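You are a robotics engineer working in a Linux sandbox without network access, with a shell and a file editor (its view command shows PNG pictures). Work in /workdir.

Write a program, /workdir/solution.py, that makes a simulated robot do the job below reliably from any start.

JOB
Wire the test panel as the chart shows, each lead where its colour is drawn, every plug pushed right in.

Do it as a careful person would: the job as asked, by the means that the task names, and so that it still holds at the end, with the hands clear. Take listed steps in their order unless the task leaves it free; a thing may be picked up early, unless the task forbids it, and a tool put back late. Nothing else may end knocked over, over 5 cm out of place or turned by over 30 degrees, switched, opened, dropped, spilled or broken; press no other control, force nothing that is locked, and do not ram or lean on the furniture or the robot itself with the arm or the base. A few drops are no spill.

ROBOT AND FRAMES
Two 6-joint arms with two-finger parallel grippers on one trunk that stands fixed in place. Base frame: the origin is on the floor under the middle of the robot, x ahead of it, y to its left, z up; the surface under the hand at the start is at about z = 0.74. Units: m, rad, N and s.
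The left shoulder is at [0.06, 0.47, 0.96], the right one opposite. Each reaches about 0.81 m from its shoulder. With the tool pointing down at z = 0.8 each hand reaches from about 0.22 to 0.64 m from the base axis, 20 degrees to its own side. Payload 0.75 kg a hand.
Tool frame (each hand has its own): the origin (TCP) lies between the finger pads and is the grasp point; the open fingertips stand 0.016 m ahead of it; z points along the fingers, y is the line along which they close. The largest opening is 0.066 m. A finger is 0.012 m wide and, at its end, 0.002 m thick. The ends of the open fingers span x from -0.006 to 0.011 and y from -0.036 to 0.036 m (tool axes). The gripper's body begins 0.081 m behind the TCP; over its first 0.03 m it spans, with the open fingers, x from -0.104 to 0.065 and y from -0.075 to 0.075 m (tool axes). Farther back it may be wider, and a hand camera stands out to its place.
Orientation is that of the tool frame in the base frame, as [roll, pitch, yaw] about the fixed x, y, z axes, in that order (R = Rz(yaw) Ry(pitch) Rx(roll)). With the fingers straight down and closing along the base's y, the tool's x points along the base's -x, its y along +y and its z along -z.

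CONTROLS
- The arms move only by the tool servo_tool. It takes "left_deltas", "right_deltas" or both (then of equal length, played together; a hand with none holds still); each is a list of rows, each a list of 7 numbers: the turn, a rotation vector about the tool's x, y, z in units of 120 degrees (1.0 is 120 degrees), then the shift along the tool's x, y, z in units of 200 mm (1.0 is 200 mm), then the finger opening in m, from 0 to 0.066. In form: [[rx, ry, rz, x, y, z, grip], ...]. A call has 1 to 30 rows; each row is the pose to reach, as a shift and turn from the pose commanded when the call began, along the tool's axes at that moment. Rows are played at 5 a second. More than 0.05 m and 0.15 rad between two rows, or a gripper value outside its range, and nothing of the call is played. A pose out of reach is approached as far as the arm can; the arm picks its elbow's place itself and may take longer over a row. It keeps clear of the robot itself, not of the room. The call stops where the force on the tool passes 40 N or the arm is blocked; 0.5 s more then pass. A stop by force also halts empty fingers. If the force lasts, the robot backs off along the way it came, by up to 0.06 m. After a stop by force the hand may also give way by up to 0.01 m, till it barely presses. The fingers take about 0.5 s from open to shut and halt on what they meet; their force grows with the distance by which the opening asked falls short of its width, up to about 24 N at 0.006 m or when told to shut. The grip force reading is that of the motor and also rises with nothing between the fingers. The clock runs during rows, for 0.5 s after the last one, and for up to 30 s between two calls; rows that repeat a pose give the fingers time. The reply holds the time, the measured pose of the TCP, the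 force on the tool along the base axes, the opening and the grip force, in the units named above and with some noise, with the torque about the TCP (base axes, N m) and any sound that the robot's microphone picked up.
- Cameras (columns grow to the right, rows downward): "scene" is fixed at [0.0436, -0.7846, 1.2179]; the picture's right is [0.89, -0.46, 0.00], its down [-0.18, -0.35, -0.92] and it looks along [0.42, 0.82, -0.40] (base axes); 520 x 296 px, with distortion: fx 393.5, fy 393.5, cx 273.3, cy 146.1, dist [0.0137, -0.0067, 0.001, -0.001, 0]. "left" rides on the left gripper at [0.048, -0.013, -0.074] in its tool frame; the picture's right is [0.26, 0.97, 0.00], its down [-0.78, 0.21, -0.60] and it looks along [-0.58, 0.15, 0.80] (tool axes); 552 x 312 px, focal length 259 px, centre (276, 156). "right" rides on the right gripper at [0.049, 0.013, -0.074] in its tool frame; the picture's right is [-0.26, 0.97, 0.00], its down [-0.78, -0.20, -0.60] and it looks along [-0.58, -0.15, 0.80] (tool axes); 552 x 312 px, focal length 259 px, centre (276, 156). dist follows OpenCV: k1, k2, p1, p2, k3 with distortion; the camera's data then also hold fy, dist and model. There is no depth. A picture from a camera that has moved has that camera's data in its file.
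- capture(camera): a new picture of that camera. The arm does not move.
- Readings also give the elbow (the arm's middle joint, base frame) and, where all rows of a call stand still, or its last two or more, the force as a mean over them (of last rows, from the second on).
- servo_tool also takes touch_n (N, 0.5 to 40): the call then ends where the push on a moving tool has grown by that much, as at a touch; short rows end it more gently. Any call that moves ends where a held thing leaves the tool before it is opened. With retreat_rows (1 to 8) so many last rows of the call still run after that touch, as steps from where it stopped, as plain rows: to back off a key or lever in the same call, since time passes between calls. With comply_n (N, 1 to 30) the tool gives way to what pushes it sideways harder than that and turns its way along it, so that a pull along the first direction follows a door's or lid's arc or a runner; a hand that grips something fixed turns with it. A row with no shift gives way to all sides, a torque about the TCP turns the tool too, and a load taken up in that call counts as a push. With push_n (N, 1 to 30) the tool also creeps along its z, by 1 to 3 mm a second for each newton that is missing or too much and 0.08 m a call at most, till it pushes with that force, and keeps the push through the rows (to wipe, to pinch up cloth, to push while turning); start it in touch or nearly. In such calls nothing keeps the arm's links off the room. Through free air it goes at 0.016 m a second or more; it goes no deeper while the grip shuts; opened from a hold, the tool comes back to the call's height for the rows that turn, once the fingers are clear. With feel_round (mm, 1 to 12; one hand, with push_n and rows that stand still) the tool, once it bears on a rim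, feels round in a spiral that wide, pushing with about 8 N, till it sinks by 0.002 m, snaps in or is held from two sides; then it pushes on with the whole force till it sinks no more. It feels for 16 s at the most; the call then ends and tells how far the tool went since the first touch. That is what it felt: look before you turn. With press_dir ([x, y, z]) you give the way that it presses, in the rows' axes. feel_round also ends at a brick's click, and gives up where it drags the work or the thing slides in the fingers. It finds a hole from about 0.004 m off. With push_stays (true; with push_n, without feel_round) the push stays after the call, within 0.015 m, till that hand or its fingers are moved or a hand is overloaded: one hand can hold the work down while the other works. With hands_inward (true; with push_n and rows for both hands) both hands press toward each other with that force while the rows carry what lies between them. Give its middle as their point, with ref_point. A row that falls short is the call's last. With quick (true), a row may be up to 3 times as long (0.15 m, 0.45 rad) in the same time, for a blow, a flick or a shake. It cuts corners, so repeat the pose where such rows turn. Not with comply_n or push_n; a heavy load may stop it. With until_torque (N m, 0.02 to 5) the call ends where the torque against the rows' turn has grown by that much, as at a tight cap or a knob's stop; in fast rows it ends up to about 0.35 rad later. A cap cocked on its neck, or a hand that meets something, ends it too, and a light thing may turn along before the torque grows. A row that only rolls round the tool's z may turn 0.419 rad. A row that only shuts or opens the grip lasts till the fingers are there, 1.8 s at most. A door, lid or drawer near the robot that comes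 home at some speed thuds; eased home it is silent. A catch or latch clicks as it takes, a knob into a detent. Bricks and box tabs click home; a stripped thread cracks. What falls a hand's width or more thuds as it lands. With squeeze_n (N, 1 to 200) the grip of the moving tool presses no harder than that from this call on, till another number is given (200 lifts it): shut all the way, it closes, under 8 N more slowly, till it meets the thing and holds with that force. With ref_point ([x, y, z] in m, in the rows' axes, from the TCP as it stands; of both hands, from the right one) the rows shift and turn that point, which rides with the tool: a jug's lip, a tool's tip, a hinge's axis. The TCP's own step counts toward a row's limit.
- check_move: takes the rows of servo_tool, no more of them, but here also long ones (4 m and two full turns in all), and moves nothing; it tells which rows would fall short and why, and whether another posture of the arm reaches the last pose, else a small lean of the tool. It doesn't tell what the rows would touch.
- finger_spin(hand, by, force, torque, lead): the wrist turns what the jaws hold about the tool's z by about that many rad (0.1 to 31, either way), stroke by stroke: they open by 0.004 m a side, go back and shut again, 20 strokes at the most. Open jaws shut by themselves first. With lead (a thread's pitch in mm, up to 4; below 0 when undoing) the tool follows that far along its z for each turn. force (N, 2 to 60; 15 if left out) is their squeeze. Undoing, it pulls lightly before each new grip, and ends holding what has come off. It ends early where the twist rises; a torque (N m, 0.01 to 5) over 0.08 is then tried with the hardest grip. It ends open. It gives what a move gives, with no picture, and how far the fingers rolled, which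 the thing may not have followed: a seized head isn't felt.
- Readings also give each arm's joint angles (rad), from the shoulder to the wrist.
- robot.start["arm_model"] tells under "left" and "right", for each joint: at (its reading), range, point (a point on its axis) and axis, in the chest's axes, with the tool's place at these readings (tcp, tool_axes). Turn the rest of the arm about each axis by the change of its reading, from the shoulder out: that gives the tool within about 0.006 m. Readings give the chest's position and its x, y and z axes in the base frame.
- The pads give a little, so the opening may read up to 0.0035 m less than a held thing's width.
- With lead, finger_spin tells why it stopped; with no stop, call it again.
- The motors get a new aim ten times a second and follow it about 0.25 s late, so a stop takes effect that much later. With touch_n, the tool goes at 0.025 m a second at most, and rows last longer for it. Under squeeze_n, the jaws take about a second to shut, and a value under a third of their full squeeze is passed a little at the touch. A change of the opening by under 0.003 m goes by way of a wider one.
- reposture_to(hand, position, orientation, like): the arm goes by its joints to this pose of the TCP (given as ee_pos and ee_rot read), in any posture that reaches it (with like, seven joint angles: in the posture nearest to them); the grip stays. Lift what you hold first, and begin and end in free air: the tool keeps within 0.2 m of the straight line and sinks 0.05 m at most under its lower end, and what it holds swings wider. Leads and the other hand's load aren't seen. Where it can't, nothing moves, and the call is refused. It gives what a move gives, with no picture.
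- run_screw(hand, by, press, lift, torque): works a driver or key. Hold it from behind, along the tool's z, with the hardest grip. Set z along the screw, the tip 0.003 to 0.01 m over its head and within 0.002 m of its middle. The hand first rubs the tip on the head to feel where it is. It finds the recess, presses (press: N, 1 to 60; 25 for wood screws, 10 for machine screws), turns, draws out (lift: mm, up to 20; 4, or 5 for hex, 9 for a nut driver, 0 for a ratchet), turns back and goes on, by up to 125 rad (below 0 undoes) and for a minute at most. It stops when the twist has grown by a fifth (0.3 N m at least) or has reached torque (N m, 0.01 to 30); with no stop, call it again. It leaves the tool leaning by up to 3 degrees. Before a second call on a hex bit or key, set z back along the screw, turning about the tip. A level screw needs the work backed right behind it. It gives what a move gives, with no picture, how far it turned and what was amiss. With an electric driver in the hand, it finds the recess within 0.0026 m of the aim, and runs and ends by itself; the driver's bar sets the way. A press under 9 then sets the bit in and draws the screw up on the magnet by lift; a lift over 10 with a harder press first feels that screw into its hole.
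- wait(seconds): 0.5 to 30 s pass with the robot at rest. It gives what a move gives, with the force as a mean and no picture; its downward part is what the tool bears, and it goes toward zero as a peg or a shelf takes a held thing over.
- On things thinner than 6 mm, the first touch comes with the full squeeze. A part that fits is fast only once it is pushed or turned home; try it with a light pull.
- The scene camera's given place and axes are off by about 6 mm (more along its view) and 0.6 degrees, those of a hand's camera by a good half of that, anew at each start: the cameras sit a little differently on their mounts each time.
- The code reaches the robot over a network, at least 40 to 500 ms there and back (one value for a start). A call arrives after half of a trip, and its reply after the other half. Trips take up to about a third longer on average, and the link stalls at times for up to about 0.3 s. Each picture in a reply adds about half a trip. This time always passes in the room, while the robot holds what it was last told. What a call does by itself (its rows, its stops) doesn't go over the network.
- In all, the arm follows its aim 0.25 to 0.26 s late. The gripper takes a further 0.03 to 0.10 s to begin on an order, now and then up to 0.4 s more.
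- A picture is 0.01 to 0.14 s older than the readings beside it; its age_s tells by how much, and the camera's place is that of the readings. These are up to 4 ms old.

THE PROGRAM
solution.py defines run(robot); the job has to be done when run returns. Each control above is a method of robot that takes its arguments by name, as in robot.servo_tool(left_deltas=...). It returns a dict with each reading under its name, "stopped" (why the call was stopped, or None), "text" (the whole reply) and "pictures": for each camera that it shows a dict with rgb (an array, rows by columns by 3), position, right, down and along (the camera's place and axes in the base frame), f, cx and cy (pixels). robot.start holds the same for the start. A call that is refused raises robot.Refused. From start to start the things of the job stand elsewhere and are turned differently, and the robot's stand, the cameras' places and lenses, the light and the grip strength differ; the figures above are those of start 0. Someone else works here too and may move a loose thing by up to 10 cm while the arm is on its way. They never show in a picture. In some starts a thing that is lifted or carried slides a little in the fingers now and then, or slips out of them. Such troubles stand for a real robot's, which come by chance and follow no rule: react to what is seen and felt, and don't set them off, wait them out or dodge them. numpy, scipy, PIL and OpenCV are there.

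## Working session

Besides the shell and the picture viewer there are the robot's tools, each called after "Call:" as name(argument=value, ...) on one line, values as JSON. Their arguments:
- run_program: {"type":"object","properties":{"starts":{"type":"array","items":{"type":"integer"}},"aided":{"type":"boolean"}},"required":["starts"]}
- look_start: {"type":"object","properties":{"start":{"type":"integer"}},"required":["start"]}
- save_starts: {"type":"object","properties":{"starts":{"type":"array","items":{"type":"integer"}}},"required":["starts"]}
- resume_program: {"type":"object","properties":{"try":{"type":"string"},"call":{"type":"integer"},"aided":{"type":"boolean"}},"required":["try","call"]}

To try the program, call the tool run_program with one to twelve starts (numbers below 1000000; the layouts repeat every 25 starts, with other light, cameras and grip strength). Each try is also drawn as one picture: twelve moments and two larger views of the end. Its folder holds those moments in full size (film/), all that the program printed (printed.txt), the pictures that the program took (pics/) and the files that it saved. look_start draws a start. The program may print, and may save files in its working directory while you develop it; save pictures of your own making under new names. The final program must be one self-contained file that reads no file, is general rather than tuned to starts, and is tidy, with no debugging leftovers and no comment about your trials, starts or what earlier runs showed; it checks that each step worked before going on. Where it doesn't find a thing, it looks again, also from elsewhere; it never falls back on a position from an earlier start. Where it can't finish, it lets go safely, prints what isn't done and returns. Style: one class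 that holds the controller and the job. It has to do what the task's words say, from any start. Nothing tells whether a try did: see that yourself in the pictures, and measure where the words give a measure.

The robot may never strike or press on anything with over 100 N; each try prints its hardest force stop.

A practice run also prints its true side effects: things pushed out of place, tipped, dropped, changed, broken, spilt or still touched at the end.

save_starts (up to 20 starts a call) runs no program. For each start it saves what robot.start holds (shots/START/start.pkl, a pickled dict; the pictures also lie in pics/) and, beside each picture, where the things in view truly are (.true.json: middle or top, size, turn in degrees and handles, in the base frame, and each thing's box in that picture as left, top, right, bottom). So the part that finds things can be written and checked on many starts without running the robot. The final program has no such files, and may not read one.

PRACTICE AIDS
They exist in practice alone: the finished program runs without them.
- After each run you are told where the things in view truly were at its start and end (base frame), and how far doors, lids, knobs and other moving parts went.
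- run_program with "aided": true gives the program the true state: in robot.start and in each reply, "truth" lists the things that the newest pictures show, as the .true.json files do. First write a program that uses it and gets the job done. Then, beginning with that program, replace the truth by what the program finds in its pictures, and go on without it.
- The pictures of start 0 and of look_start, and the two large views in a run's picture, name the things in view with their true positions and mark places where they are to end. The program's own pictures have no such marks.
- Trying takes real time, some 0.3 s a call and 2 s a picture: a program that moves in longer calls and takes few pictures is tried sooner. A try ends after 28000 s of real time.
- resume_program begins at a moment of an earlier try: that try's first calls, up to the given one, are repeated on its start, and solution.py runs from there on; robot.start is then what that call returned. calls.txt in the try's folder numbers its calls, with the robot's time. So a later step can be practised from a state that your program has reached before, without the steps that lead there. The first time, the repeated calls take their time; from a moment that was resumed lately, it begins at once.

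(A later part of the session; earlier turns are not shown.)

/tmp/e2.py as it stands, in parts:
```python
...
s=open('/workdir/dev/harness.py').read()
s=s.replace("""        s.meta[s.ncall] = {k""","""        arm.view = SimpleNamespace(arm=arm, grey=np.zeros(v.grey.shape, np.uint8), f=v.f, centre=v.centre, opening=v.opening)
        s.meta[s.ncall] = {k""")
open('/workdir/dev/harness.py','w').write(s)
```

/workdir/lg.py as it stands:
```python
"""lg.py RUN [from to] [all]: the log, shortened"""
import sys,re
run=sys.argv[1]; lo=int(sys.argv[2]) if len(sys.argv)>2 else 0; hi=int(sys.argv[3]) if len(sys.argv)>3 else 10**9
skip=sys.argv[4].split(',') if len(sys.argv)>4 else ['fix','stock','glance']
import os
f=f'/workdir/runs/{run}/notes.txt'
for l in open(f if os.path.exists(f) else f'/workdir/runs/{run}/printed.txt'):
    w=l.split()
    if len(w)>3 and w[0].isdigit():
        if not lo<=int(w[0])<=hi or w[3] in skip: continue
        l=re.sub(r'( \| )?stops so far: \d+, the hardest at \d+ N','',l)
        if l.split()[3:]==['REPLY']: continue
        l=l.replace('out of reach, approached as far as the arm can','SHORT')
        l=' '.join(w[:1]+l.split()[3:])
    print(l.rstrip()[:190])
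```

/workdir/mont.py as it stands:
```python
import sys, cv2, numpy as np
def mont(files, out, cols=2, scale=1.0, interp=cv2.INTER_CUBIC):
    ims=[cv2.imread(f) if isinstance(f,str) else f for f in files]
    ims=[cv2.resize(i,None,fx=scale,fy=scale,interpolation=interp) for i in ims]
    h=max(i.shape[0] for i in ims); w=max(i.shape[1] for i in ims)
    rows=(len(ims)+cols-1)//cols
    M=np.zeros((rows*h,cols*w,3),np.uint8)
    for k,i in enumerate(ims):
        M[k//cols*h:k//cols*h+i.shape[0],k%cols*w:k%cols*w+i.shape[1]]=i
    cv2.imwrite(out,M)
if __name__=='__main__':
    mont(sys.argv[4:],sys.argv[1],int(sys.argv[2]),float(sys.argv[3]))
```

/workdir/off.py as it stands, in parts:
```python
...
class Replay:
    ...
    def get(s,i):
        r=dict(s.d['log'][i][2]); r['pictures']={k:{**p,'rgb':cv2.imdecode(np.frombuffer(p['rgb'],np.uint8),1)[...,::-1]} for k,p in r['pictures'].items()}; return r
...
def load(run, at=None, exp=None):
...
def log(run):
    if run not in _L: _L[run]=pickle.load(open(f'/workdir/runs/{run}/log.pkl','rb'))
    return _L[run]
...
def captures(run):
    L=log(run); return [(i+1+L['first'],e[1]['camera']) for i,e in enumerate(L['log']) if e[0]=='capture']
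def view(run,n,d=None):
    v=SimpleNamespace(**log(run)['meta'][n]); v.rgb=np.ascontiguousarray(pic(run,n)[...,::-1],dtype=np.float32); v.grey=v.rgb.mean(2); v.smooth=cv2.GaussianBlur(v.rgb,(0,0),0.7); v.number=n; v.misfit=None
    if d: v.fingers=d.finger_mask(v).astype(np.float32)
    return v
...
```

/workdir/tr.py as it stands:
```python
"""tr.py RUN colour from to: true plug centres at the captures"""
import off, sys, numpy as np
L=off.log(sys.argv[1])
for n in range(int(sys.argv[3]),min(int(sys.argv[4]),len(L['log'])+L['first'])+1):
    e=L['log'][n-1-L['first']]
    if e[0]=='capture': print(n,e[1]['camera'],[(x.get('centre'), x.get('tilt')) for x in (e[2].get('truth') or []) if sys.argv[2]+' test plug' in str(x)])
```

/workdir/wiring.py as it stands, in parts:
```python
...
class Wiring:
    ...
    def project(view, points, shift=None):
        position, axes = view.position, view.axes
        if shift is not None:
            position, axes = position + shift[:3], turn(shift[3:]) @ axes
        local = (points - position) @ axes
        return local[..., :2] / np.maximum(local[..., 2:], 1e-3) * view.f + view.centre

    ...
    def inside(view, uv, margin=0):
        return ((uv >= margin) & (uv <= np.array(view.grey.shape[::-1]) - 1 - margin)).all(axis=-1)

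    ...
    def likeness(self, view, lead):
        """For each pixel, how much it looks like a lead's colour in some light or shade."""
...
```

```bash
cd /workdir; python lg.py 038_start6 66 135 fix,few,hold,MARK,width | cut -c1-170; python lg.py 038_start6 195 235 fix,few,hold,MARK,width | cut -c1-170;  python tr.py 038_start6 yellow 66 106; python off.py 038_start6 4 0.85 70-104
```

```text
70 in air []
72 in air [([0.38, -0.026, 0.918], [0.0, -0.03, 1.0], [0.96, 0.95])]
72 air grasp right 0.9075 49 0 [0.7529 0.0342 -0.6572] 0.03178
74 plug [0.379 -0.0255 0.9179] [-0.0579 -0.0159 0.9982] [0.611] 0.9721 [-1.093 0.5414 0.2286] miss [1.3 -0.9 43]
76 plug [0.3822 -0.0248 0.9149] [-0.0164 -0.017 0.9997] [0.736] 0.957 [3.3 0.7 -3] miss [-0.3 0.3 19.3]
78 plug [0.3879 -0.0233 0.9148] [-0.0376 -0.0234 0.999] [0.4793] 0.8437 [5.7 1.5 -0.1] miss [-2.6 1.1 6.2]
80 plug [0.4063 -0.0216 0.9117] [0.0394 -0.0178 0.9991] [0.5447] 0.9894 [18.3 1.7 -3.1] miss [-7.6 0.7 16.5]
82 plug [0.4137 -0.0204 0.9131] [0.0713 -0.0155 0.9973] [0.4559] 0.8804 [7.5 1.2 1.4] miss [-3.9 1.6 4.2]
83 TROUBLE the fingers did not get round a plug
91 in air []
93 in air [([0.379, -0.025, 0.911], [-0.07, -0.01, 1.0], [0.96, 0.94])]
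93 air grasp right 0.8076 49 0 [0.7869 0.1547 -0.5974] 0.03888
95 plug [0.3785 -0.0245 0.9111] [-0.0527 -0.0119 0.9985] [0.7193] 0.9617 [-0.9545 0.4943 0.2746] miss [-3.2 1.1 43.4]
97 plug [0.3774 -0.0247 0.9114] [-0.0664 -0.0143 0.9977] [0.7137] 0.952 [-1.056 -0.1422 0.2793] miss [-0.1 -2.3 13.2]
99 plug [0.3819 -0.0243 0.9102] [-0.1471 -0.0192 0.9889] [0.6314] 0.886 [4.4 0.3 -1.1] miss [-0.3 -2.9 5.1]
101 plug [0.3877 -0.0233 0.9089] [-0.1748 -0.0392 0.9838] [0.5441] 0.9009 [5.8 1 -1.3] miss [-3.3 1 3.9]
103 plug [0.3987 -0.022 0.9109] [0.0225 -0.0141 0.9996] [0.5227] 0.9434 [11 1.3 2] miss [-8 -1.1 7.5]
104 TROUBLE the fingers did not get round a plug
112 in air []
114 in air [([0.381, -0.025, 0.918], [0.71, -0.26, 0.66], [0.97, 0.87])]
114 air grasp right 1.579 49 0.3714 [0.1308 0.3744 -0.918] 0.03644
116 TROUBLE a plug is not where it was seen
124 in air []
126 in air [([0.377, -0.021, 0.915], [-0.05, -0.02, 1.0], [0.93, 0.96])]
126 air grasp right 0.8655 49 0 [0.7345 0.2849 -0.6159] 0.03569
128 plug [0.376 -0.0211 0.9153] [-0.0543 -0.0196 0.9983] [0.6825] 0.94 [-1.19 0.0532 0.3004] miss [1.9 -0.1 43.9]
130 plug [0.3757 -0.0213 0.9152] [-0.0506 -0.0206 0.9985] [0.7163] 0.8971 [-0.2773 -0.1905 -0.1112] miss [-0.1 -0.8 14.9]
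132 plug [0.378 -0.021 0.9144] [0.0172 -0.0036 0.9998] [0.6706] 0.9363 [2.3 0.3 -0.9] miss [-0.8 -1.9 1.5]
134 insert 5 left -30
197 in air []
199 in air [([0.385, -0.02, 0.933], [-0.07, -0.04, 1.0], [0.96, 0.95])]
199 air grasp right 1.301 49 0 [0.7998 0.0389 -0.599] 0.03901
201 plug [0.3848 -0.0198 0.9329] [-0.0305 -0.0425 0.9986] [0.7269] 0.9426 [-0.305 -0.2287 0.1048] miss [1.5 1.7 42.5]
203 plug [0.383 -0.0171 0.9314] [0.0199 -0.0407 0.999] [0.3778] 0.8584 [-1.8 2.7 -1.5] miss [2.7 1.3 14.7]
205 plug [0.399 -0.0105 0.9309] [0.0281 -0.0416 0.9987] [0.7777] 0.9106 [16 6.6 -0.6] miss [-9.1 6.2 13.5]
207 plug [0.4101 -0.0022 0.9297] [0.0685 -0.0135 0.9976] [0.7012] 0.91 [11.2 8.3 -1.1] miss [-5.1 7.3 9.2]
209 plug [0.4212 0.0071 0.9329] [0.0425 -0.0642 0.997] [0.5534] 0.8649 [11.1 9.3 3.1] miss [-9.7 8.3 5.9]
210 TROUBLE the fingers did not get round a plug
218 in air []
220 in air [([0.389, -0.006, 0.926], [-0.09, -0.08, 0.99], [0.97, 0.93])]
220 air grasp right 1.323 49 0 [0.8034 -0.0653 -0.5918] 0.03924
222 plug [0.3886 -0.0063 0.9267] [-0.0464 -0.0894 0.9949] [0.7382] 0.9317 [-0.4347 -0.0412 0.3026] miss [2.7 -2.3 43.8]
224 plug [0.3883 -0.0062 0.9267] [-0.0408 -0.0849 0.9956] [0.6956] 0.8539 [-0.2756 0.0752 -0.0973] miss [0.9 -0.6 16.5]
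226 plug [0.3951 -0.008 0.9262] [0.0031 -0.0516 0.9987] [0.6392] 0.8838 [6.8 -1.8 -0.5] miss [-3.1 -1.3 5.3]
228 plug [0.4019 -0.0072 0.9276] [0.0485 -0.0715 0.9963] [0.7741] 0.9079 [6.8 0.8 1.4] miss [-3.5 1.6 3.7]
230 plug [0.4092 -0.0044 0.9283] [0.1538 -0.0733 0.9854] [0.7084] 0.8999 [7.3 2.8 0.7] miss [-4.2 2.5 4.6]
231 TROUBLE the fingers did not get round a plug
66 left [([0.271, 0.082, 0.784], 91), ([0.312, 0.08, 0.757], 90)]
70 right [([0.389, 0.027, 1.162], 28), ([0.383, -0.026, 0.915], 5)]
72 right [([0.389, 0.027, 1.162], 28), ([0.383, -0.026, 0.915], 5)]
74 right [([0.389, 0.027, 1.162], 28), ([0.383, -0.026, 0.915], 5)]
76 right [([0.389, 0.027, 1.162], 28), ([0.387, -0.025, 0.912], 3)]
78 right [([0.389, 0.027, 1.162], 28), ([0.398, -0.024, 0.91], 2)]
80 right [([0.389, 0.027, 1.162], 28), ([0.408, -0.022, 0.91], 2)]
82 right [([0.389, 0.027, 1.162], 28), ([0.422, -0.021, 0.91], 1)]
84 scene [([0.389, 0.027, 1.162], 28), ([0.435, -0.019, 0.913], 2)]
85 left [([0.389, 0.027, 1.162], 28), ([0.437, -0.019, 0.913], 3)]
86 right [([0.389, 0.027, 1.162], 28), ([0.438, -0.018, 0.913], 3)]
91 right [([0.389, 0.024, 1.161], 28), ([0.383, -0.025, 0.908], 4)]
93 right [([0.389, 0.024, 1.162], 28), ([0.383, -0.025, 0.908], 4)]
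95 right [([0.389, 0.024, 1.162], 28), ([0.383, -0.025, 0.908], 4)]
97 right [([0.389, 0.024, 1.162], 28), ([0.383, -0.025, 0.908], 4)]
99 right [([0.389, 0.024, 1.162], 28), ([0.388, -0.024, 0.907], 2)]
101 right [([0.389, 0.024, 1.162], 28), ([0.395, -0.023, 0.907], 2)]
103 right [([0.389, 0.024, 1.162], 28), ([0.402, -0.022, 0.909], 3)]
105 scene [([0.389, 0.024, 1.162], 28), ([0.412, -0.022, 0.909], 2)]
106 left [([0.389, 0.024, 1.162], 28), ([0.413, -0.022, 0.91], 2)]
```

View /workdir/v/a.png

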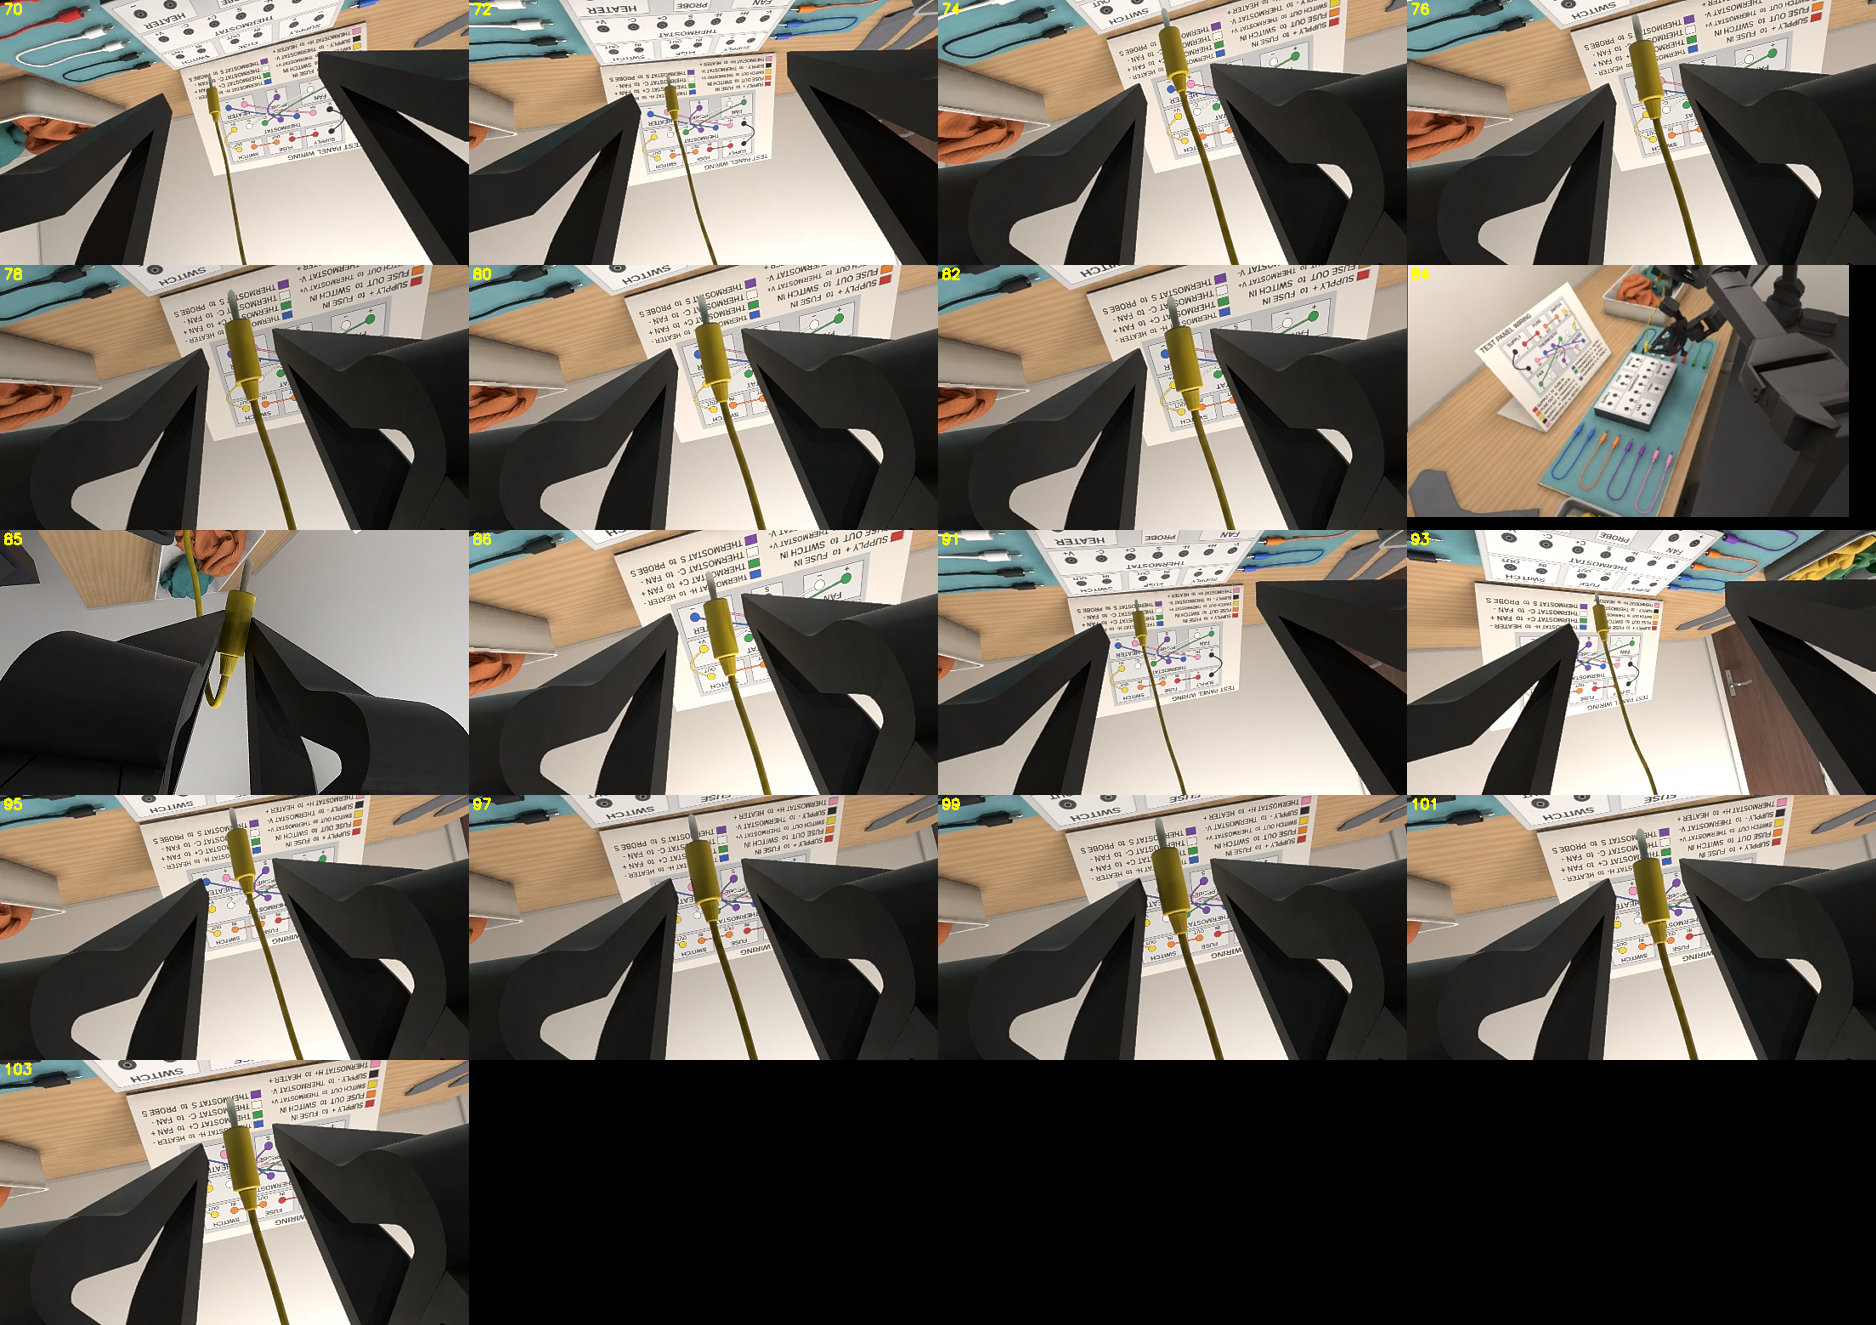

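```bash
cd /workdir; cat > t.py <<'E'
from off import *
import re
def ridge(d,v,lead):
    like=d.likeness(v,lead); g=v.smooth
    r=np.linalg.norm(g-cv2.medianBlur(g.astype(np.uint8),15),axis=2)
    return cv2.GaussianBlur((r/(r+25)*(0.3+like)*(v.fingers==0)).astype(np.float32),(0,0),1.5)
for run in ('038_start0','038_start6','038_start8','038_start21'):
    L=log(run); d,G=load(run,sorted(L['states'])[0]); lines=open(f'runs/{run}/notes.txt').read().split('\n'); caps=captures(run)
    cur=None
    for i,l in enumerate(lines):
        w=l.split()
        if len(w)>3 and w[3]=='share': cur=tuple(sorted(int(x) for x in re.findall(r'(\d+): ',l.split('}')[0])))
        if ' in air [([' in l:
            n=int(w[0]); m,ax,_=eval(l.split('in air ')[1])[0]; m=np.array(m); ax=np.array(ax)
            if ax[2]<0.9: continue
            lead=next(x for x in d.leads if x.sockets==cur)
            ns=[c for c,_ in caps if c<=n][-2:]; vs=[view(run,c,d) for c in ns]
            rear=m+0.023*ax; g=np.arange(-0.05,0.0501,0.001); E=np.stack(np.meshgrid(g,g,[0.1],indexing='ij'),-1).reshape(-1,3)
            P=rear+E[:,None]*np.array([0.85,0.92,1,1.08])[:,None]
            sc=[(G['sample'](ridge(d,v,lead),d.project(v,P))*d.inside(v,d.project(v,P))).mean(1) for v in vs]
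            t=np.sum(sc,0)-3*np.linalg.norm(E[:,:2],axis=1); k=t.argmax()
            print(run[4:],n,cur,vs[0].arm.name,m,ax,(1000*E[k,:2]).round(),[round(float(s[k]),2) for s in sc], 'spread',(1000*E[t>t[k]-0.05,:2].std(0)).round(), '|', ' '.join(lines[i+1].split()[6:]))
E
python t.py
```

```text
start0 74 (5, 12) left [0.376 0.016 0.929] [0.01 0.07 1.  ] [12. 12.] [0.28, 0.26] spread [4. 1.] | 1.075 85 0 [0.9291 0.35 -0.1192] 0.1198
start0 108 (5, 12) right [ 0.406 -0.051  0.934] [0.22 0.23 0.95] [-23.  26.] [0.01, 0.14] spread [12. 17.] | 0.5138 48 0 [0.3082 0.3766 -0.8736] -0.01041
start0 162 (0, 6) left [0.393 0.018 0.931] [-0.    0.06  1.  ] [-5.  8.] [0.59, 0.63] spread [3. 1.] | 0.8953 44 -0.3714 [0.6962 0.2287 -0.6804] 0.04328
start0 237 (3, 4) right [ 0.399 -0.016  0.934] [-0.17 -0.05  0.98] [-15.  -8.] [0.21, 0.23] spread [5. 1.] | 1.2 44 0 [0.805 0.0438 -0.5917] 0.03651
start0 258 (3, 4) right [ 0.403 -0.011  0.924] [-0.02 -0.06  1.  ] [-18.  -8.] [0.2, 0.21] spread [6. 1.] | 1.437 49 0 [0.7567 -0.0766 -0.6492] 0.03243
start6 72 (5, 12) right [ 0.38  -0.026  0.918] [ 0.   -0.03  1.  ] [-23.   7.] [0.63, 0.56] spread [2. 0.] | 0.9075 49 0 [0.7529 0.0342 -0.6572] 0.03178
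start6 93 (5, 12) right [ 0.379 -0.025  0.911] [-0.07 -0.01  1.  ] [-15.   7.] [0.57, 0.53] spread [2. 0.] | 0.8076 49 0 [0.7869 0.1547 -0.5974] 0.03888
start6 126 (5, 12) right [ 0.377 -0.021  0.915] [-0.05 -0.02  1.  ] [-14.   6.] [0.58, 0.53] spread [1. 0.] | 0.8655 49 0 [0.7345 0.2849 -0.6159] 0.03569
start6 199 (3, 4) right [ 0.385 -0.02   0.933] [-0.07 -0.04  1.  ] [-17.  -4.] [0.42, 0.62] spread [3. 1.] | 1.301 49 0 [0.7998 0.0389 -0.599] 0.03901
start6 220 (3, 4) right [ 0.389 -0.006  0.926] [-0.09 -0.08  0.99] [-20. -10.] [0.45, 0.55] spread [3. 0.] | 1.323 49 0 [0.8034 -0.0653 -0.5918] 0.03924
start8 72 (5, 12) left [0.421 0.02  0.921] [0.19 0.11 0.98] [-20.   6.] [0.19, 0.22] spread [6. 1.] | 1.085 85 0 [0.897 0.3245 -0.3001] 0.1067
start8 108 (5, 12) right [ 0.463 -0.092  0.929] [0.12 0.35 0.93] [0. 2.] [0.19, 0.03] spread [5. 7.] | 0.7913 48 0 [0.1661 0.4143 -0.8949] -0.02061
start8 164 (0, 6) left [0.404 0.017 0.931] [-0.09  0.03  1.  ] [22. 11.] [0.42, 0.61] spread [7. 2.] | 0.8128 49 -0.1961 [0.7671 0.2551 -0.5887] 0.03842
start8 235 (3, 4) right [ 0.402 -0.012  0.937] [ 0.04 -0.08  1.  ] [ 20. -12.] [0.33, 0.36] spread [3. 0.] | 1.046 49 0 [0.7127 0.2032 -0.6714] 0.02922
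start8 291 (3, 4) right [ 0.433 -0.03   0.927] [-0.18 -0.1   0.98] [ 5. -1.] [0.18, 0.01] spread [4. 4.] | 1.673 30 0 [0.3175 0.5557 -0.7684] -0.01073
start8 343 (1, 2) left [0.424 0.011 0.929] [-0.18  0.04  0.98] [-3. 18.] [0.22, 0.23] spread [10.  3.] | 1.586 44 -0.1961 [0.7795 0.2292 -0.5829] 0.03797
start8 476 (9, 15) right [ 0.42  -0.008  0.931] [-0.1  -0.07  0.99] [ 21. -22.] [0.27, 0.5] spread [15.  4.] | 0.8724 49 0.1961 [0.7854 -0.2078 -0.5831] 0.03976
start21 70 (5, 12) right [ 0.398 -0.018  0.917] [-0.35  0.07  0.94] [-5.  3.] [0.59, 0.78] spread [3. 1.] | 0.6428 44 0 [0.8191 -0.372 -0.4367] 0.05042
start21 164 (1, 2) left [0.424 0.013 0.933] [-0.05  0.07  1.  ] [ 8. 19.] [0.51, 0.6] spread [3. 1.] | 0.9442 44 -0.3714 [0.7247 0.2205 -0.6529] 0.04706
start21 237 (1, 2) left [0.448 0.057 0.93 ] [-0.03  0.39  0.92] [ 12. -11.] [0.11, 0.11] spread [8. 9.] | 1.071 40 0 [0.1414 -0.8796 -0.4542] 0.03344
start21 317 (0, 6) left [0.398 0.014 0.929] [0.08 0.07 0.99] [17.  8.] [0.81, 0.68] spread [2. 1.] | 1.283 44 -0.3714 [0.6894 -0.0411 -0.7232] 0.03735
```

```bash
cd /workdir; python lg.py 038_start0 256 315 fix,few,MARK,width | cut -c1-170; python tr.py 038_start0 orange 256 300; python off.py 038_start0 4 0.85 258-295; python - <<'E'
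import off,numpy as np
L=off.log('038_start0')
for n in range(266,282):
    e=L['log'][n-1]
    if e[0]=='servo_tool': print(n,len(e[1].get('left_deltas',e[1].get('right_deltas'))),[np.round(e[2][h+'_joint angles'],1)[[0,1,3,4,5,6]].tolist() for h in ('left','right')], np.round(e[2]['left_ee_pos'],2), np.round(e[2]['right_ee_pos'],2), e[2]['left_ft_force'], e[2]['right_ft_force'])
E
```

```text
256 in air []
258 in air [([0.403, -0.011, 0.924], [-0.02, -0.06, 1.0], [0.87, 0.8])]
258 air grasp right 1.437 49 0 [0.7567 -0.0766 -0.6492] 0.03243
260 plug [0.4021 -0.0108 0.9238] [-0.0149 -0.0536 0.9985] [0.7177] 0.9836 [-0.5967 0.0449 -0.6468] miss [0.5 -2.1 43.8]
262 plug [0.4053 -0.0082 0.9254] [0.0081 -0.0481 0.9988] [0.6441] 0.9708 [3.2 2.6 1.5] miss [-3.9 1.6 15.4]
264 plug [0.4161 -0.0035 0.9272] [-0.0088 -0.0573 0.9983] [0.6185] 0.9505 [10.8 4.7 1.9] miss [-5.9 4 6.4]
266 plug [0.4211 0.0001 0.93] [0.0231 -0.056 0.9982] [0.7124] 0.979 [5 3.7 2.8] miss [-3.7 4.3 1.5]
268 plug [0.419 -0.0022 0.9306] [-0.0354 -0.1454 0.9887] [0.6364] 0.9699 [-2 -2.3 0.5] miss [-0.5 -2.7 -2.2]
270 hold right [31.9 -0.1 25.1] 54.1 [0.2653] was [25.1 0 26.6] 48.69 [0.2192] 17.81
270 insert 3 left -10
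271 REPLY stopped in row 20 (right hand): the force on the tool passed its limit at 40 N (the readings are from after the stop); the commanded pose is now the measured on
271 TROUBLE an arm did not get to its goal
274 insert 3 left -10
276 hold left [20.9 0.8 28.6] 56.65 [0.4945] was [22.5 0.3 30.2] 49.7 [0.3691] 7.099
277 REPLY stopped in row 9 (left hand): the held thing left the tool; the commanded pose is now the measured one
277 TROUBLE an arm did not get to its goal
287 in air []
289 in air []
291 in air []
293 in air []
295 TROUBLE a plug was not seen in the air
303 in air []
305 in air []
307 in air []
309 in air []
311 TROUBLE a plug was not seen in the air
256 right [([0.398, -0.013, 0.922], 4), ([0.391, 0.022, 1.164], 24)]
258 right [([0.398, -0.013, 0.922], 4), ([0.391, 0.022, 1.164], 24)]
260 right [([0.398, -0.013, 0.922], 4), ([0.39, 0.022, 1.165], 24)]
262 right [([0.402, -0.011, 0.923], 3), ([0.39, 0.022, 1.165], 24)]
264 right [([0.412, -0.006, 0.925], 4), ([0.39, 0.022, 1.165], 24)]
266 right [([0.419, -0.003, 0.927], 3), ([0.39, 0.022, 1.165], 24)]
268 right [([0.416, -0.005, 0.928], 9), ([0.39, 0.022, 1.165], 24)]
270 right [([0.407, -0.001, 0.927], 7), ([0.39, 0.022, 1.165], 24)]
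272 scene [([0.331, -0.077, 0.908], 10), ([0.333, 0.029, 0.988], 29)]
273 left [([0.331, -0.076, 0.908], 10), ([0.333, 0.029, 0.988], 29)]
274 right [([0.331, -0.076, 0.909], 10), ([0.333, 0.029, 0.988], 29)]
276 left [([0.51, -0.158, 0.885], 30), ([0.511, -0.062, 0.912], 9)]
278 scene [([0.522, -0.165, 0.891], 28), ([0.543, -0.147, 0.9], 20)]
279 left [([0.522, -0.165, 0.891], 28)]
280 right [([0.522, -0.165, 0.891], 28), ([0.536, -0.142, 0.898], 16)]
287 left [([0.38, -0.04, 1.171], 26), ([0.312, -0.058, 1.144], 14)]
289 left [([0.38, -0.04, 1.171], 26), ([0.312, -0.058, 1.144], 14)]
291 left [([0.38, -0.04, 1.171], 26), ([0.312, -0.058, 1.144], 14)]
293 left [([0.38, -0.04, 1.171], 26), ([0.312, -0.057, 1.144], 14)]
295 left [([0.38, -0.04, 1.171], 26), ([0.312, -0.057, 1.144], 14)]
296 scene [([0.38, -0.04, 1.171], 26), ([0.312, -0.057, 1.144], 14)]
297 left [([0.38, -0.04, 1.171], 26), ([0.312, -0.057, 1.144], 14)]
298 right [([0.38, -0.04, 1.171], 26), ([0.312, -0.057, 1.144], 14)]
267 1 [[1.0, 0.1, 1.4, -0.1, 0.7, -0.6], [1.2, 0.7, 1.1, -0.9, 1.2, 1.7]] [0.38 0.02 1.18] [ 0.42 -0.01  0.94] [-0.2, -0.3, -1.0] [-4.6, -11.7, -0.7]
269 1 [[1.0, 0.1, 1.4, -0.1, 0.7, -0.6], [1.2, 0.7, 1.1, -0.9, 1.2, 1.7]] [0.38 0.02 1.18] [ 0.42 -0.01  0.94] [0.9, -0.6, -0.3] [-4.0, -9.4, -0.4]
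271 20 [[1.0, 0.1, 1.9, -0.1, 0.2, -0.1], [1.0, 0.2, 1.9, -0.1, 0.4, 0.1]] [0.32 0.03 1.  ] [ 0.34 -0.08  0.91] [0.4, -2.3, -1.0] [-3.7, -3.7, -3.8]
275 16 [[1.1, 0.9, 0.9, -1.0, 0.8, 1.3], [0.5, 0.7, 1.2, 0.2, 1.1, -0.6]] [ 0.49 -0.07  0.93] [ 0.52 -0.15  0.89] [3.1, -5.6, 23.2] [-1.5, 3.0, -15.4]
277 9 [[1.1, 1.0, 1.0, -1.2, 0.8, 1.6], [0.5, 0.6, 1.2, 0.2, 1.1, -0.6]] [ 0.48 -0.06  0.85] [ 0.53 -0.16  0.9 ] [0.4, -0.6, -3.5] [-2.8, -2.6, -1.4]
281 1 [[1.1, 1.0, 1.0, -1.2, 0.8, 1.6], [0.5, 0.6, 1.2, 0.2, 1.1, -0.6]] [ 0.48 -0.06  0.85] [ 0.53 -0.16  0.9 ] [0.1, 0.1, -3.3] [-3.6, -1.5, -0.7]
```

View /workdir/v/a.png

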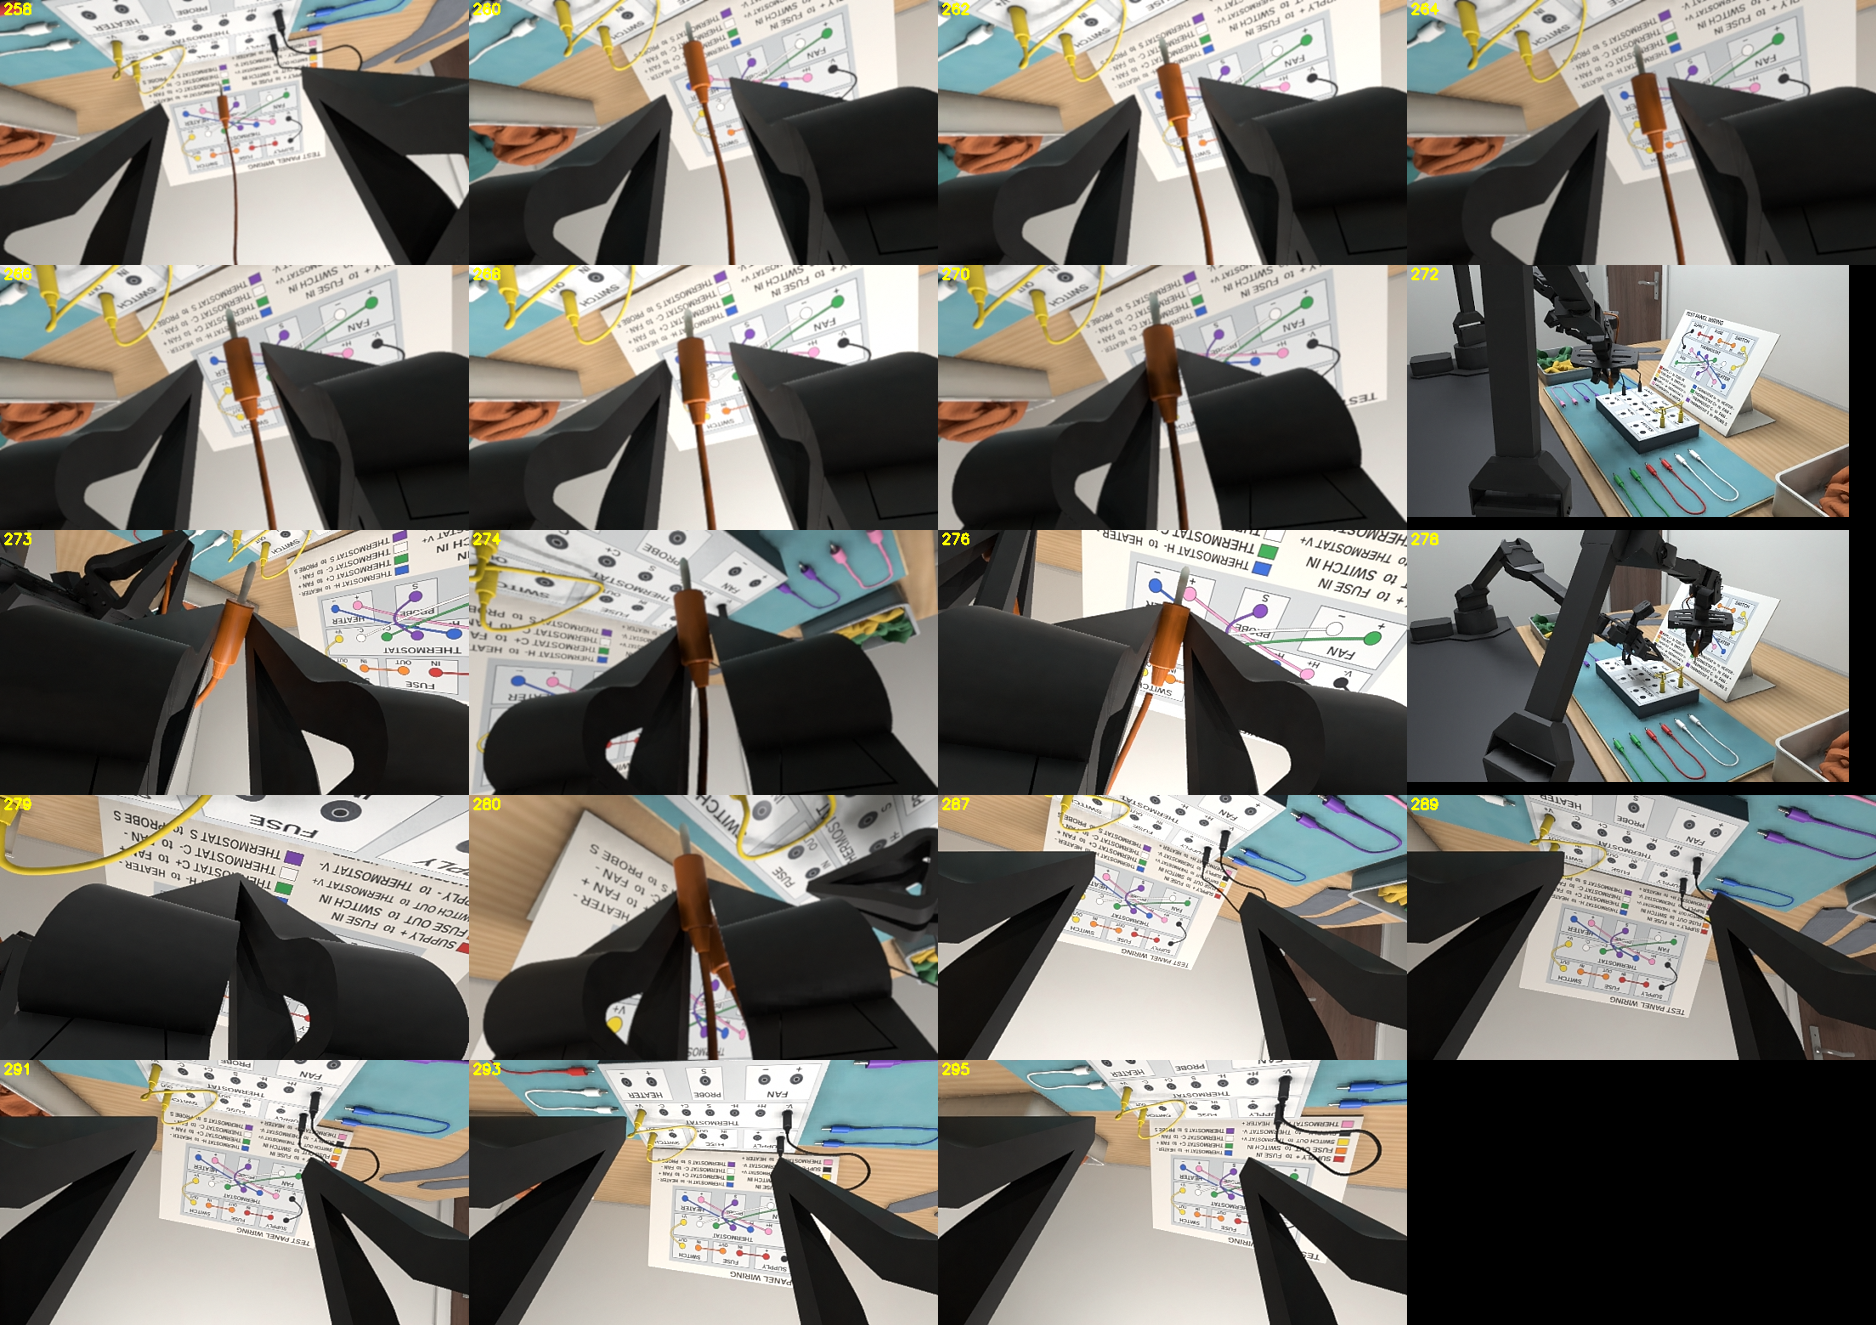

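```bash
cd /workdir; python lg.py 038_start8 416 530 MARK,width,flat,hover | cut -c1-170;  python off.py 038_start8 4 0.85 424-434 442-454 505-522; python - <<'E'
import off,numpy as np
L=off.log('038_start8')
for n in list(range(423,432))+list(range(503,518)):
    e=L['log'][n-1]
    if e[0]=='servo_tool': print(n,len(e[1].get('left_deltas',e[1].get('right_deltas'))),[np.round(e[2][h+'_joint angles'],1)[[0,1,3,4,5,6]].tolist() for h in ('left','right')], np.round(e[2]['left_ee_pos'],3), np.round(e[2]['right_ee_pos'],3), e[2]['left_ft_force'], e[2]['right_ft_force'])
E
```

```text
416 fix left 18 19 [-0.54 0.2709 0.1847] [0.1047 -0.1213 0.0391] 0.2895
416 SEAT 2 [True, True]
417 share {9: 'right', 15: 'left'} {('left', 9): 0.2, ('left', 15): 0.2, ('right', 9): 0.3, ('right', 15): 0.4}
420 fix left 9 9 [-0.0839 0.2396 0.1525] [0.0057 0.1153 0.0098] 0.1736
422 fix left 35 36 [-0.433 0.1232 -0.1285] [0.0433 -0.0911 0.037] 0.1997
422 found [([0.401, 0.134, 0.753], [0.02, 1.0, -0.08], [0.77, 0.76]), ([0.441, 0.135, 0.755], [0.01, 1.0, -0.02], [0.75, 0.76])]
422 pick (9, 15) left 0.5392 48 [-0.0024 -0.6692 -0.7431]
425 plug [0.4408 0.1344 0.7552] [0.0021 1 -0] [0.5522] 0.8209 [-0.1378 -0.9314 0.0028] miss [-15.8 -4.3 37.7]
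427 plug [0.4408 0.1343 0.7552] [-0.0091 1 -0] [0.415] 0.8323 [-0.0457 -0.1082 -0.0239] miss [-7.8 -2.6 13.5]
429 plug [0.4409 0.1342 0.7552] [-0.0053 1 -0] [0.5195] 0.8117 [0.1195 -0.1454 -0.0526] miss [-2.5 0.3 1]
430 REPLY stopped in row 1 (left hand): the force on the tool passed its limit at 40 N (the readings are from after the stop); the commanded pose is now the measured one
430 TROUBLE an arm did not get to its goal
440 found [([0.401, 0.135, 0.757], [0.0, 1.0, -0.04], [0.82, 0.77]), ([0.439, 0.134, 0.757], [0.02, 1.0, -0.04], [0.8, 0.71]), ([0.402, 0.146, 0.755], [-0.13, -0.8, 0.58]
440 pick (9, 15) left 0.671 42 [-0.001 -0.7432 -0.6691]
442 plug [0.4008 0.1341 0.7553] [0.0064 1 -0.0001] [0.4461] 0.8395 [-0.3307 -0.9986 -0.0491] miss [-16 2.3 43.6]
444 plug [0.4007 0.1341 0.7552] [0.0019 1 -0] [0.4549] 0.7993 [-0.1782 -0.073 -0.0201] miss [-6 1.4 15.4]
446 plug [0.401 0.134 0.7552] [-0.0091 1 -0] [0.497] 0.8178 [0.3262 -0.1003 -0.0266] miss [-1.7 7.9 7]
448 plug [0.4011 0.1337 0.7552] [-0.0078 1 -0] [0.474] 0.8055 [0.1423 -0.2981 -0.0115] miss [-1.6 7.7 7.1]
450 plug [0.4015 0.1334 0.7552] [-0.0113 0.9999 -0] [0.4963] 0.8221 [0.3537 -0.246 0.0209] miss [-2.3 8.8 7.6]
451 TROUBLE the fingers did not get round a plug
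460 found [([0.401, 0.135, 0.757], [0.0, 1.0, -0.04], [0.79, 0.76]), ([0.438, 0.134, 0.757], [0.02, 1.0, -0.03], [0.78, 0.69])]
460 pick (9, 15) left 0.9722 48 [-0.0087 -0.6691 -0.7431]
462 plug [0.4381 0.133 0.7553] [0.0187 0.9998 -0] [0.4885] 0.8117 [-0.4117 -1.206 0.0253] miss [-14 2.1 41.3]
464 plug [0.4384 0.1328 0.7552] [0.0137 0.9999 -0] [0.4125] 0.8262 [0.2717 -0.1711 -0.0459] miss [-5.8 1.7 14.3]
466 plug [0.4382 0.1328 0.7551] [0.0102 0.9999 -0] [0.5375] 0.844 [-0.213 0.0204 -0.0784] miss [-0.8 2.7 2.4]
469 hold left [22.8 0.2 32.2] 48.65 [0.4114] was [23.1 0 33] 47.6 [0.4114] 2.224
474 fix right 44 44 [-0.5204 -0.324 0.4027] [0.1268 0.1141 0.0534] 0.145
474 in air []
476 fix right 47 47 [0.0844 -0.2476 0.3673] [0.0751 -0.0251 -0.0025] 0.1496
476 in air [([0.42, -0.008, 0.931], [-0.1, -0.07, 0.99], [0.99, 0.97])]
476 air grasp right 0.8724 49 0.1961 [0.7854 -0.2078 -0.5831] 0.03976
478 fix right 25 25 [-0.6498 -0.3204 -0.1651] [0.0999 -0.0186 0.0247] 0.1541
478 plug [0.4204 -0.0083 0.9304] [-0.0292 -0.0838 0.9961] [0.7224] 1.035 [0.3383 0.2106 -0.1952] miss [0.4 0.2 41.7]
480 fix right 32 32 [-0.6745 -0.3453 0.2102] [0.1318 -0.0322 0.0623] 0.1724
480 plug [0.4197 -0.008 0.931] [0.0227 -0.121 0.9924] [0.7118] 1.033 [-0.6472 0.2628 0.5873] miss [-0.5 0.2 12.3]
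482 fix right 31 32 [-0.3922 -0.4451 0.3053] [0.1406 -0.0077 0.029] 0.1614
482 plug [0.4233 -0.0096 0.9313] [0.0292 -0.0823 0.9962] [0.8117] 1.048 [3.6 -1.6 0.2] miss [-2.2 0.6 2.6]
484 fix right 32 32 [-0.3235 -0.4163 0.2346] [0.0909 0.0094 0.0101] 0.1333
484 plug [0.4283 -0.0107 0.9321] [0.0252 -0.0849 0.9961] [0.7901] 1.035 [5 -1.1 0.8] miss [-3.6 0 3.6]
486 fix right 30 30 [-0.6933 -0.4633 0.1322] [0.102 -0.0306 0.0457] 0.1378
486 plug [0.4314 -0.0112 0.9326] [0.0227 -0.0904 0.9956] [0.7702] 1.048 [3.1 -0.5 0.5] miss [-2.5 1.2 2.2]
488 fix right 29 30 [-0.4126 -0.4422 0.1637] [0.0938 0.0005 0.0206] 0.1785
488 hold right [22.6 -0.2 30.1] 51.59 [0.4876] was [24 0 29.8] 51.78 [0.4876] 3.606
488 insert 9 right 10
491 fix right 16 16 [-0.0248 -0.0975 0.2451] [0.0028 0.0212 -0.017] 0.08374
491 hold right [22.3 -0.2 30.9] 50.69 [0.571] was [22.6 -0.2 30.1] 51.59 [0.571] 0.4709
493 fix right 22 22 [0.0253 -0.2478 0.007] [-0.0112 -0.0369 -0.0077] 0.127
494 fix left 24 24 [-0.2902 -0.2187 0.0053] [0.0055 -0.2156 -0.0426] 0.2186
494 hold right [22.6 -0.2 30.4] 51.58 [0.5996] was [22.3 -0.2 30.9] 50.69 [0.5996] 0.5948
494 hold left [24 -0.1 28.8] 48.05 [0.5003] was [22.8 0.2 32.2] 48.65 [0.3531] 2.914
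494 stereo [20.7 -0.7 33] 46.62 [0.5219 0.5194] moved [-1.6 -0.5 2.1]
496 dip [-1 -0.9 -3.7] [-2.3, -2.3, 3.0]
498 fix right 20 20 [0.1711 0.0343 0.5071] [-0.0224 -0.0607 -0.0868] 0.2241
498 hold right [20.9 -0.4 32.4] 47.14 [0.659] was [20.7 -0.7 33] 46.62 [0.659] 0.5203
498 push 0 [0.8 -0 -8.9] [-2.0, -1.0, 5.8]
499 push 3 [1.9 0.4 -10.5] [-3.0, -2.3, 12.2]
500 REPLY heard: snap
500 push 7 [1.2 -0.2 -16.1] [-3.2, -3.7, 16.7]
501 push 11 [0.9 -0.3 -16.2] [3.2, 3.5, 10.8]
505 fix right 22 22 [0.2209 0.0553 0.0816] [-0.008 -0.0032 0.0545] 0.12
506 fix left 24 24 [-0.2844 -0.0459 -0.133] [-0.0618 -0.1262 0.0329] 0.1704
506 SEAT 9 [True, True]
506 insert 15 left -35
507 REPLY stopped in row 7 (right hand): the force on the tool passed its limit at 40 N (the readings are from after the stop); the commanded pose is now the measured one
507 TROUBLE an arm did not get to its goal
511 insert 15 left -30
512 REPLY stopped in row 4 (right hand): the force on the tool passed its limit at 40 N (the readings are from after the stop); the commanded pose is now the measured one
512 TROUBLE an arm did not get to its goal
516 insert 15 left -30
519 fix left 0 4 [0.0002 0.0002 0.0001] [0 -0 0.0001] 19
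519 hold left [24.2 0.7 32.3] 54.51 [0.2374] was [22.8 0.2 32.2] 48.65 [0.1492] 3.363
522 fix right 3 15 [4.7 2 3.2] [1.1 -2 -0.4] 2.24
522 hold left [25.5 0.8 30] 60.13 [0.2606] was [24.2 0.7 32.3] 54.51 [0.1847] 1.419
522 no stereo [False, True]
530 dip [9.4 8.9 -6.9] [-1.7, 5.1, 2.5]
423 16 [[0.4, 0.2, 1.8, 0.6, 1.0, 0.4], [0.4, -0.3, 2.1, -0.0, 1.4, 0.3]] [0.403 0.2   0.943] [ 0.295 -0.383  1.002] [-4.9, 2.3, -0.3] [2.1, 1.1, -0.2]
424 15 [[0.4, 0.6, 1.8, 1.2, 0.8, 1.1], [0.4, -0.3, 2.1, -0.0, 1.4, 0.3]] [0.438 0.157 0.803] [ 0.295 -0.383  1.002] [0.8, -0.3, 2.1] [1.2, 1.4, -0.4]
426 3 [[0.5, 0.7, 1.8, 1.2, 0.7, 1.0], [0.4, -0.3, 2.1, -0.0, 1.4, 0.3]] [0.44  0.147 0.78 ] [ 0.295 -0.383  1.002] [-5.1, 2.6, 3.4] [0.3, 0.4, -0.4]
428 2 [[0.5, 0.7, 1.8, 1.2, 0.7, 1.0], [0.4, -0.3, 2.1, -0.0, 1.4, 0.3]] [0.442 0.142 0.767] [ 0.295 -0.383  1.002] [-4.8, 4.8, 7.3] [1.0, 0.9, -1.2]
430 1 [[0.5, 0.7, 1.8, 1.2, 0.7, 1.0], [0.4, -0.3, 2.1, -0.0, 1.4, 0.3]] [0.442 0.141 0.767] [ 0.295 -0.383  1.002] [-1.6, -0.7, 1.2] [1.2, 1.2, 0.1]
503 1 [[0.6, 0.6, 1.2, 0.7, 1.2, -1.6], [0.9, 0.7, 1.6, -1.3, 0.6, 1.7]] [0.433 0.054 0.937] [ 0.484 -0.082  0.816] [-3.2, 3.8, 0.5] [1.1, 0.2, -3.4]
504 3 [[0.6, 0.6, 1.2, 0.7, 1.2, -1.6], [1.0, 0.6, 1.7, -1.2, 0.6, 1.7]] [0.433 0.054 0.937] [ 0.46  -0.087  0.852] [-3.7, 1.9, 0.8] [5.1, 5.5, -4.7]
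507 16 [[0.6, 0.5, 1.3, 0.7, 1.3, -1.6], [0.9, 0.4, 1.7, -0.9, 0.7, 1.2]] [0.424 0.08  0.975] [ 0.454 -0.124  0.911] [-2.0, 1.0, 1.5] [1.7, 2.0, -1.4]
511 2 [[0.6, 0.5, 1.3, 0.7, 1.3, -1.6], [0.9, 0.4, 1.7, -0.8, 0.8, 1.2]] [0.423 0.079 0.975] [ 0.444 -0.13   0.914] [-0.6, 0.0, 2.9] [15.0, 15.3, -24.1]
512 15 [[0.6, 0.5, 1.3, 0.8, 1.3, -1.6], [0.9, 0.4, 1.8, -0.8, 0.8, 1.1]] [0.409 0.078 0.979] [ 0.433 -0.142  0.907] [-5.2, 0.7, 0.2] [0.9, 0.8, -3.8]
516 2 [[0.6, 0.5, 1.3, 0.8, 1.3, -1.6], [0.9, 0.3, 1.7, -0.7, 0.9, 1.0]] [0.412 0.082 0.978] [ 0.424 -0.139  0.942] [-6.0, 3.2, 0.2] [2.2, 2.8, -4.5]
517 15 [[0.9, 0.5, 1.3, -0.1, 0.9, -0.2], [0.8, 0.2, 1.7, -0.2, 1.0, -0.0]] [0.425 0.023 0.955] [ 0.409 -0.175  0.961] [-5.3, 6.1, 0.1] [0.8, 0.5, -4.2]
```

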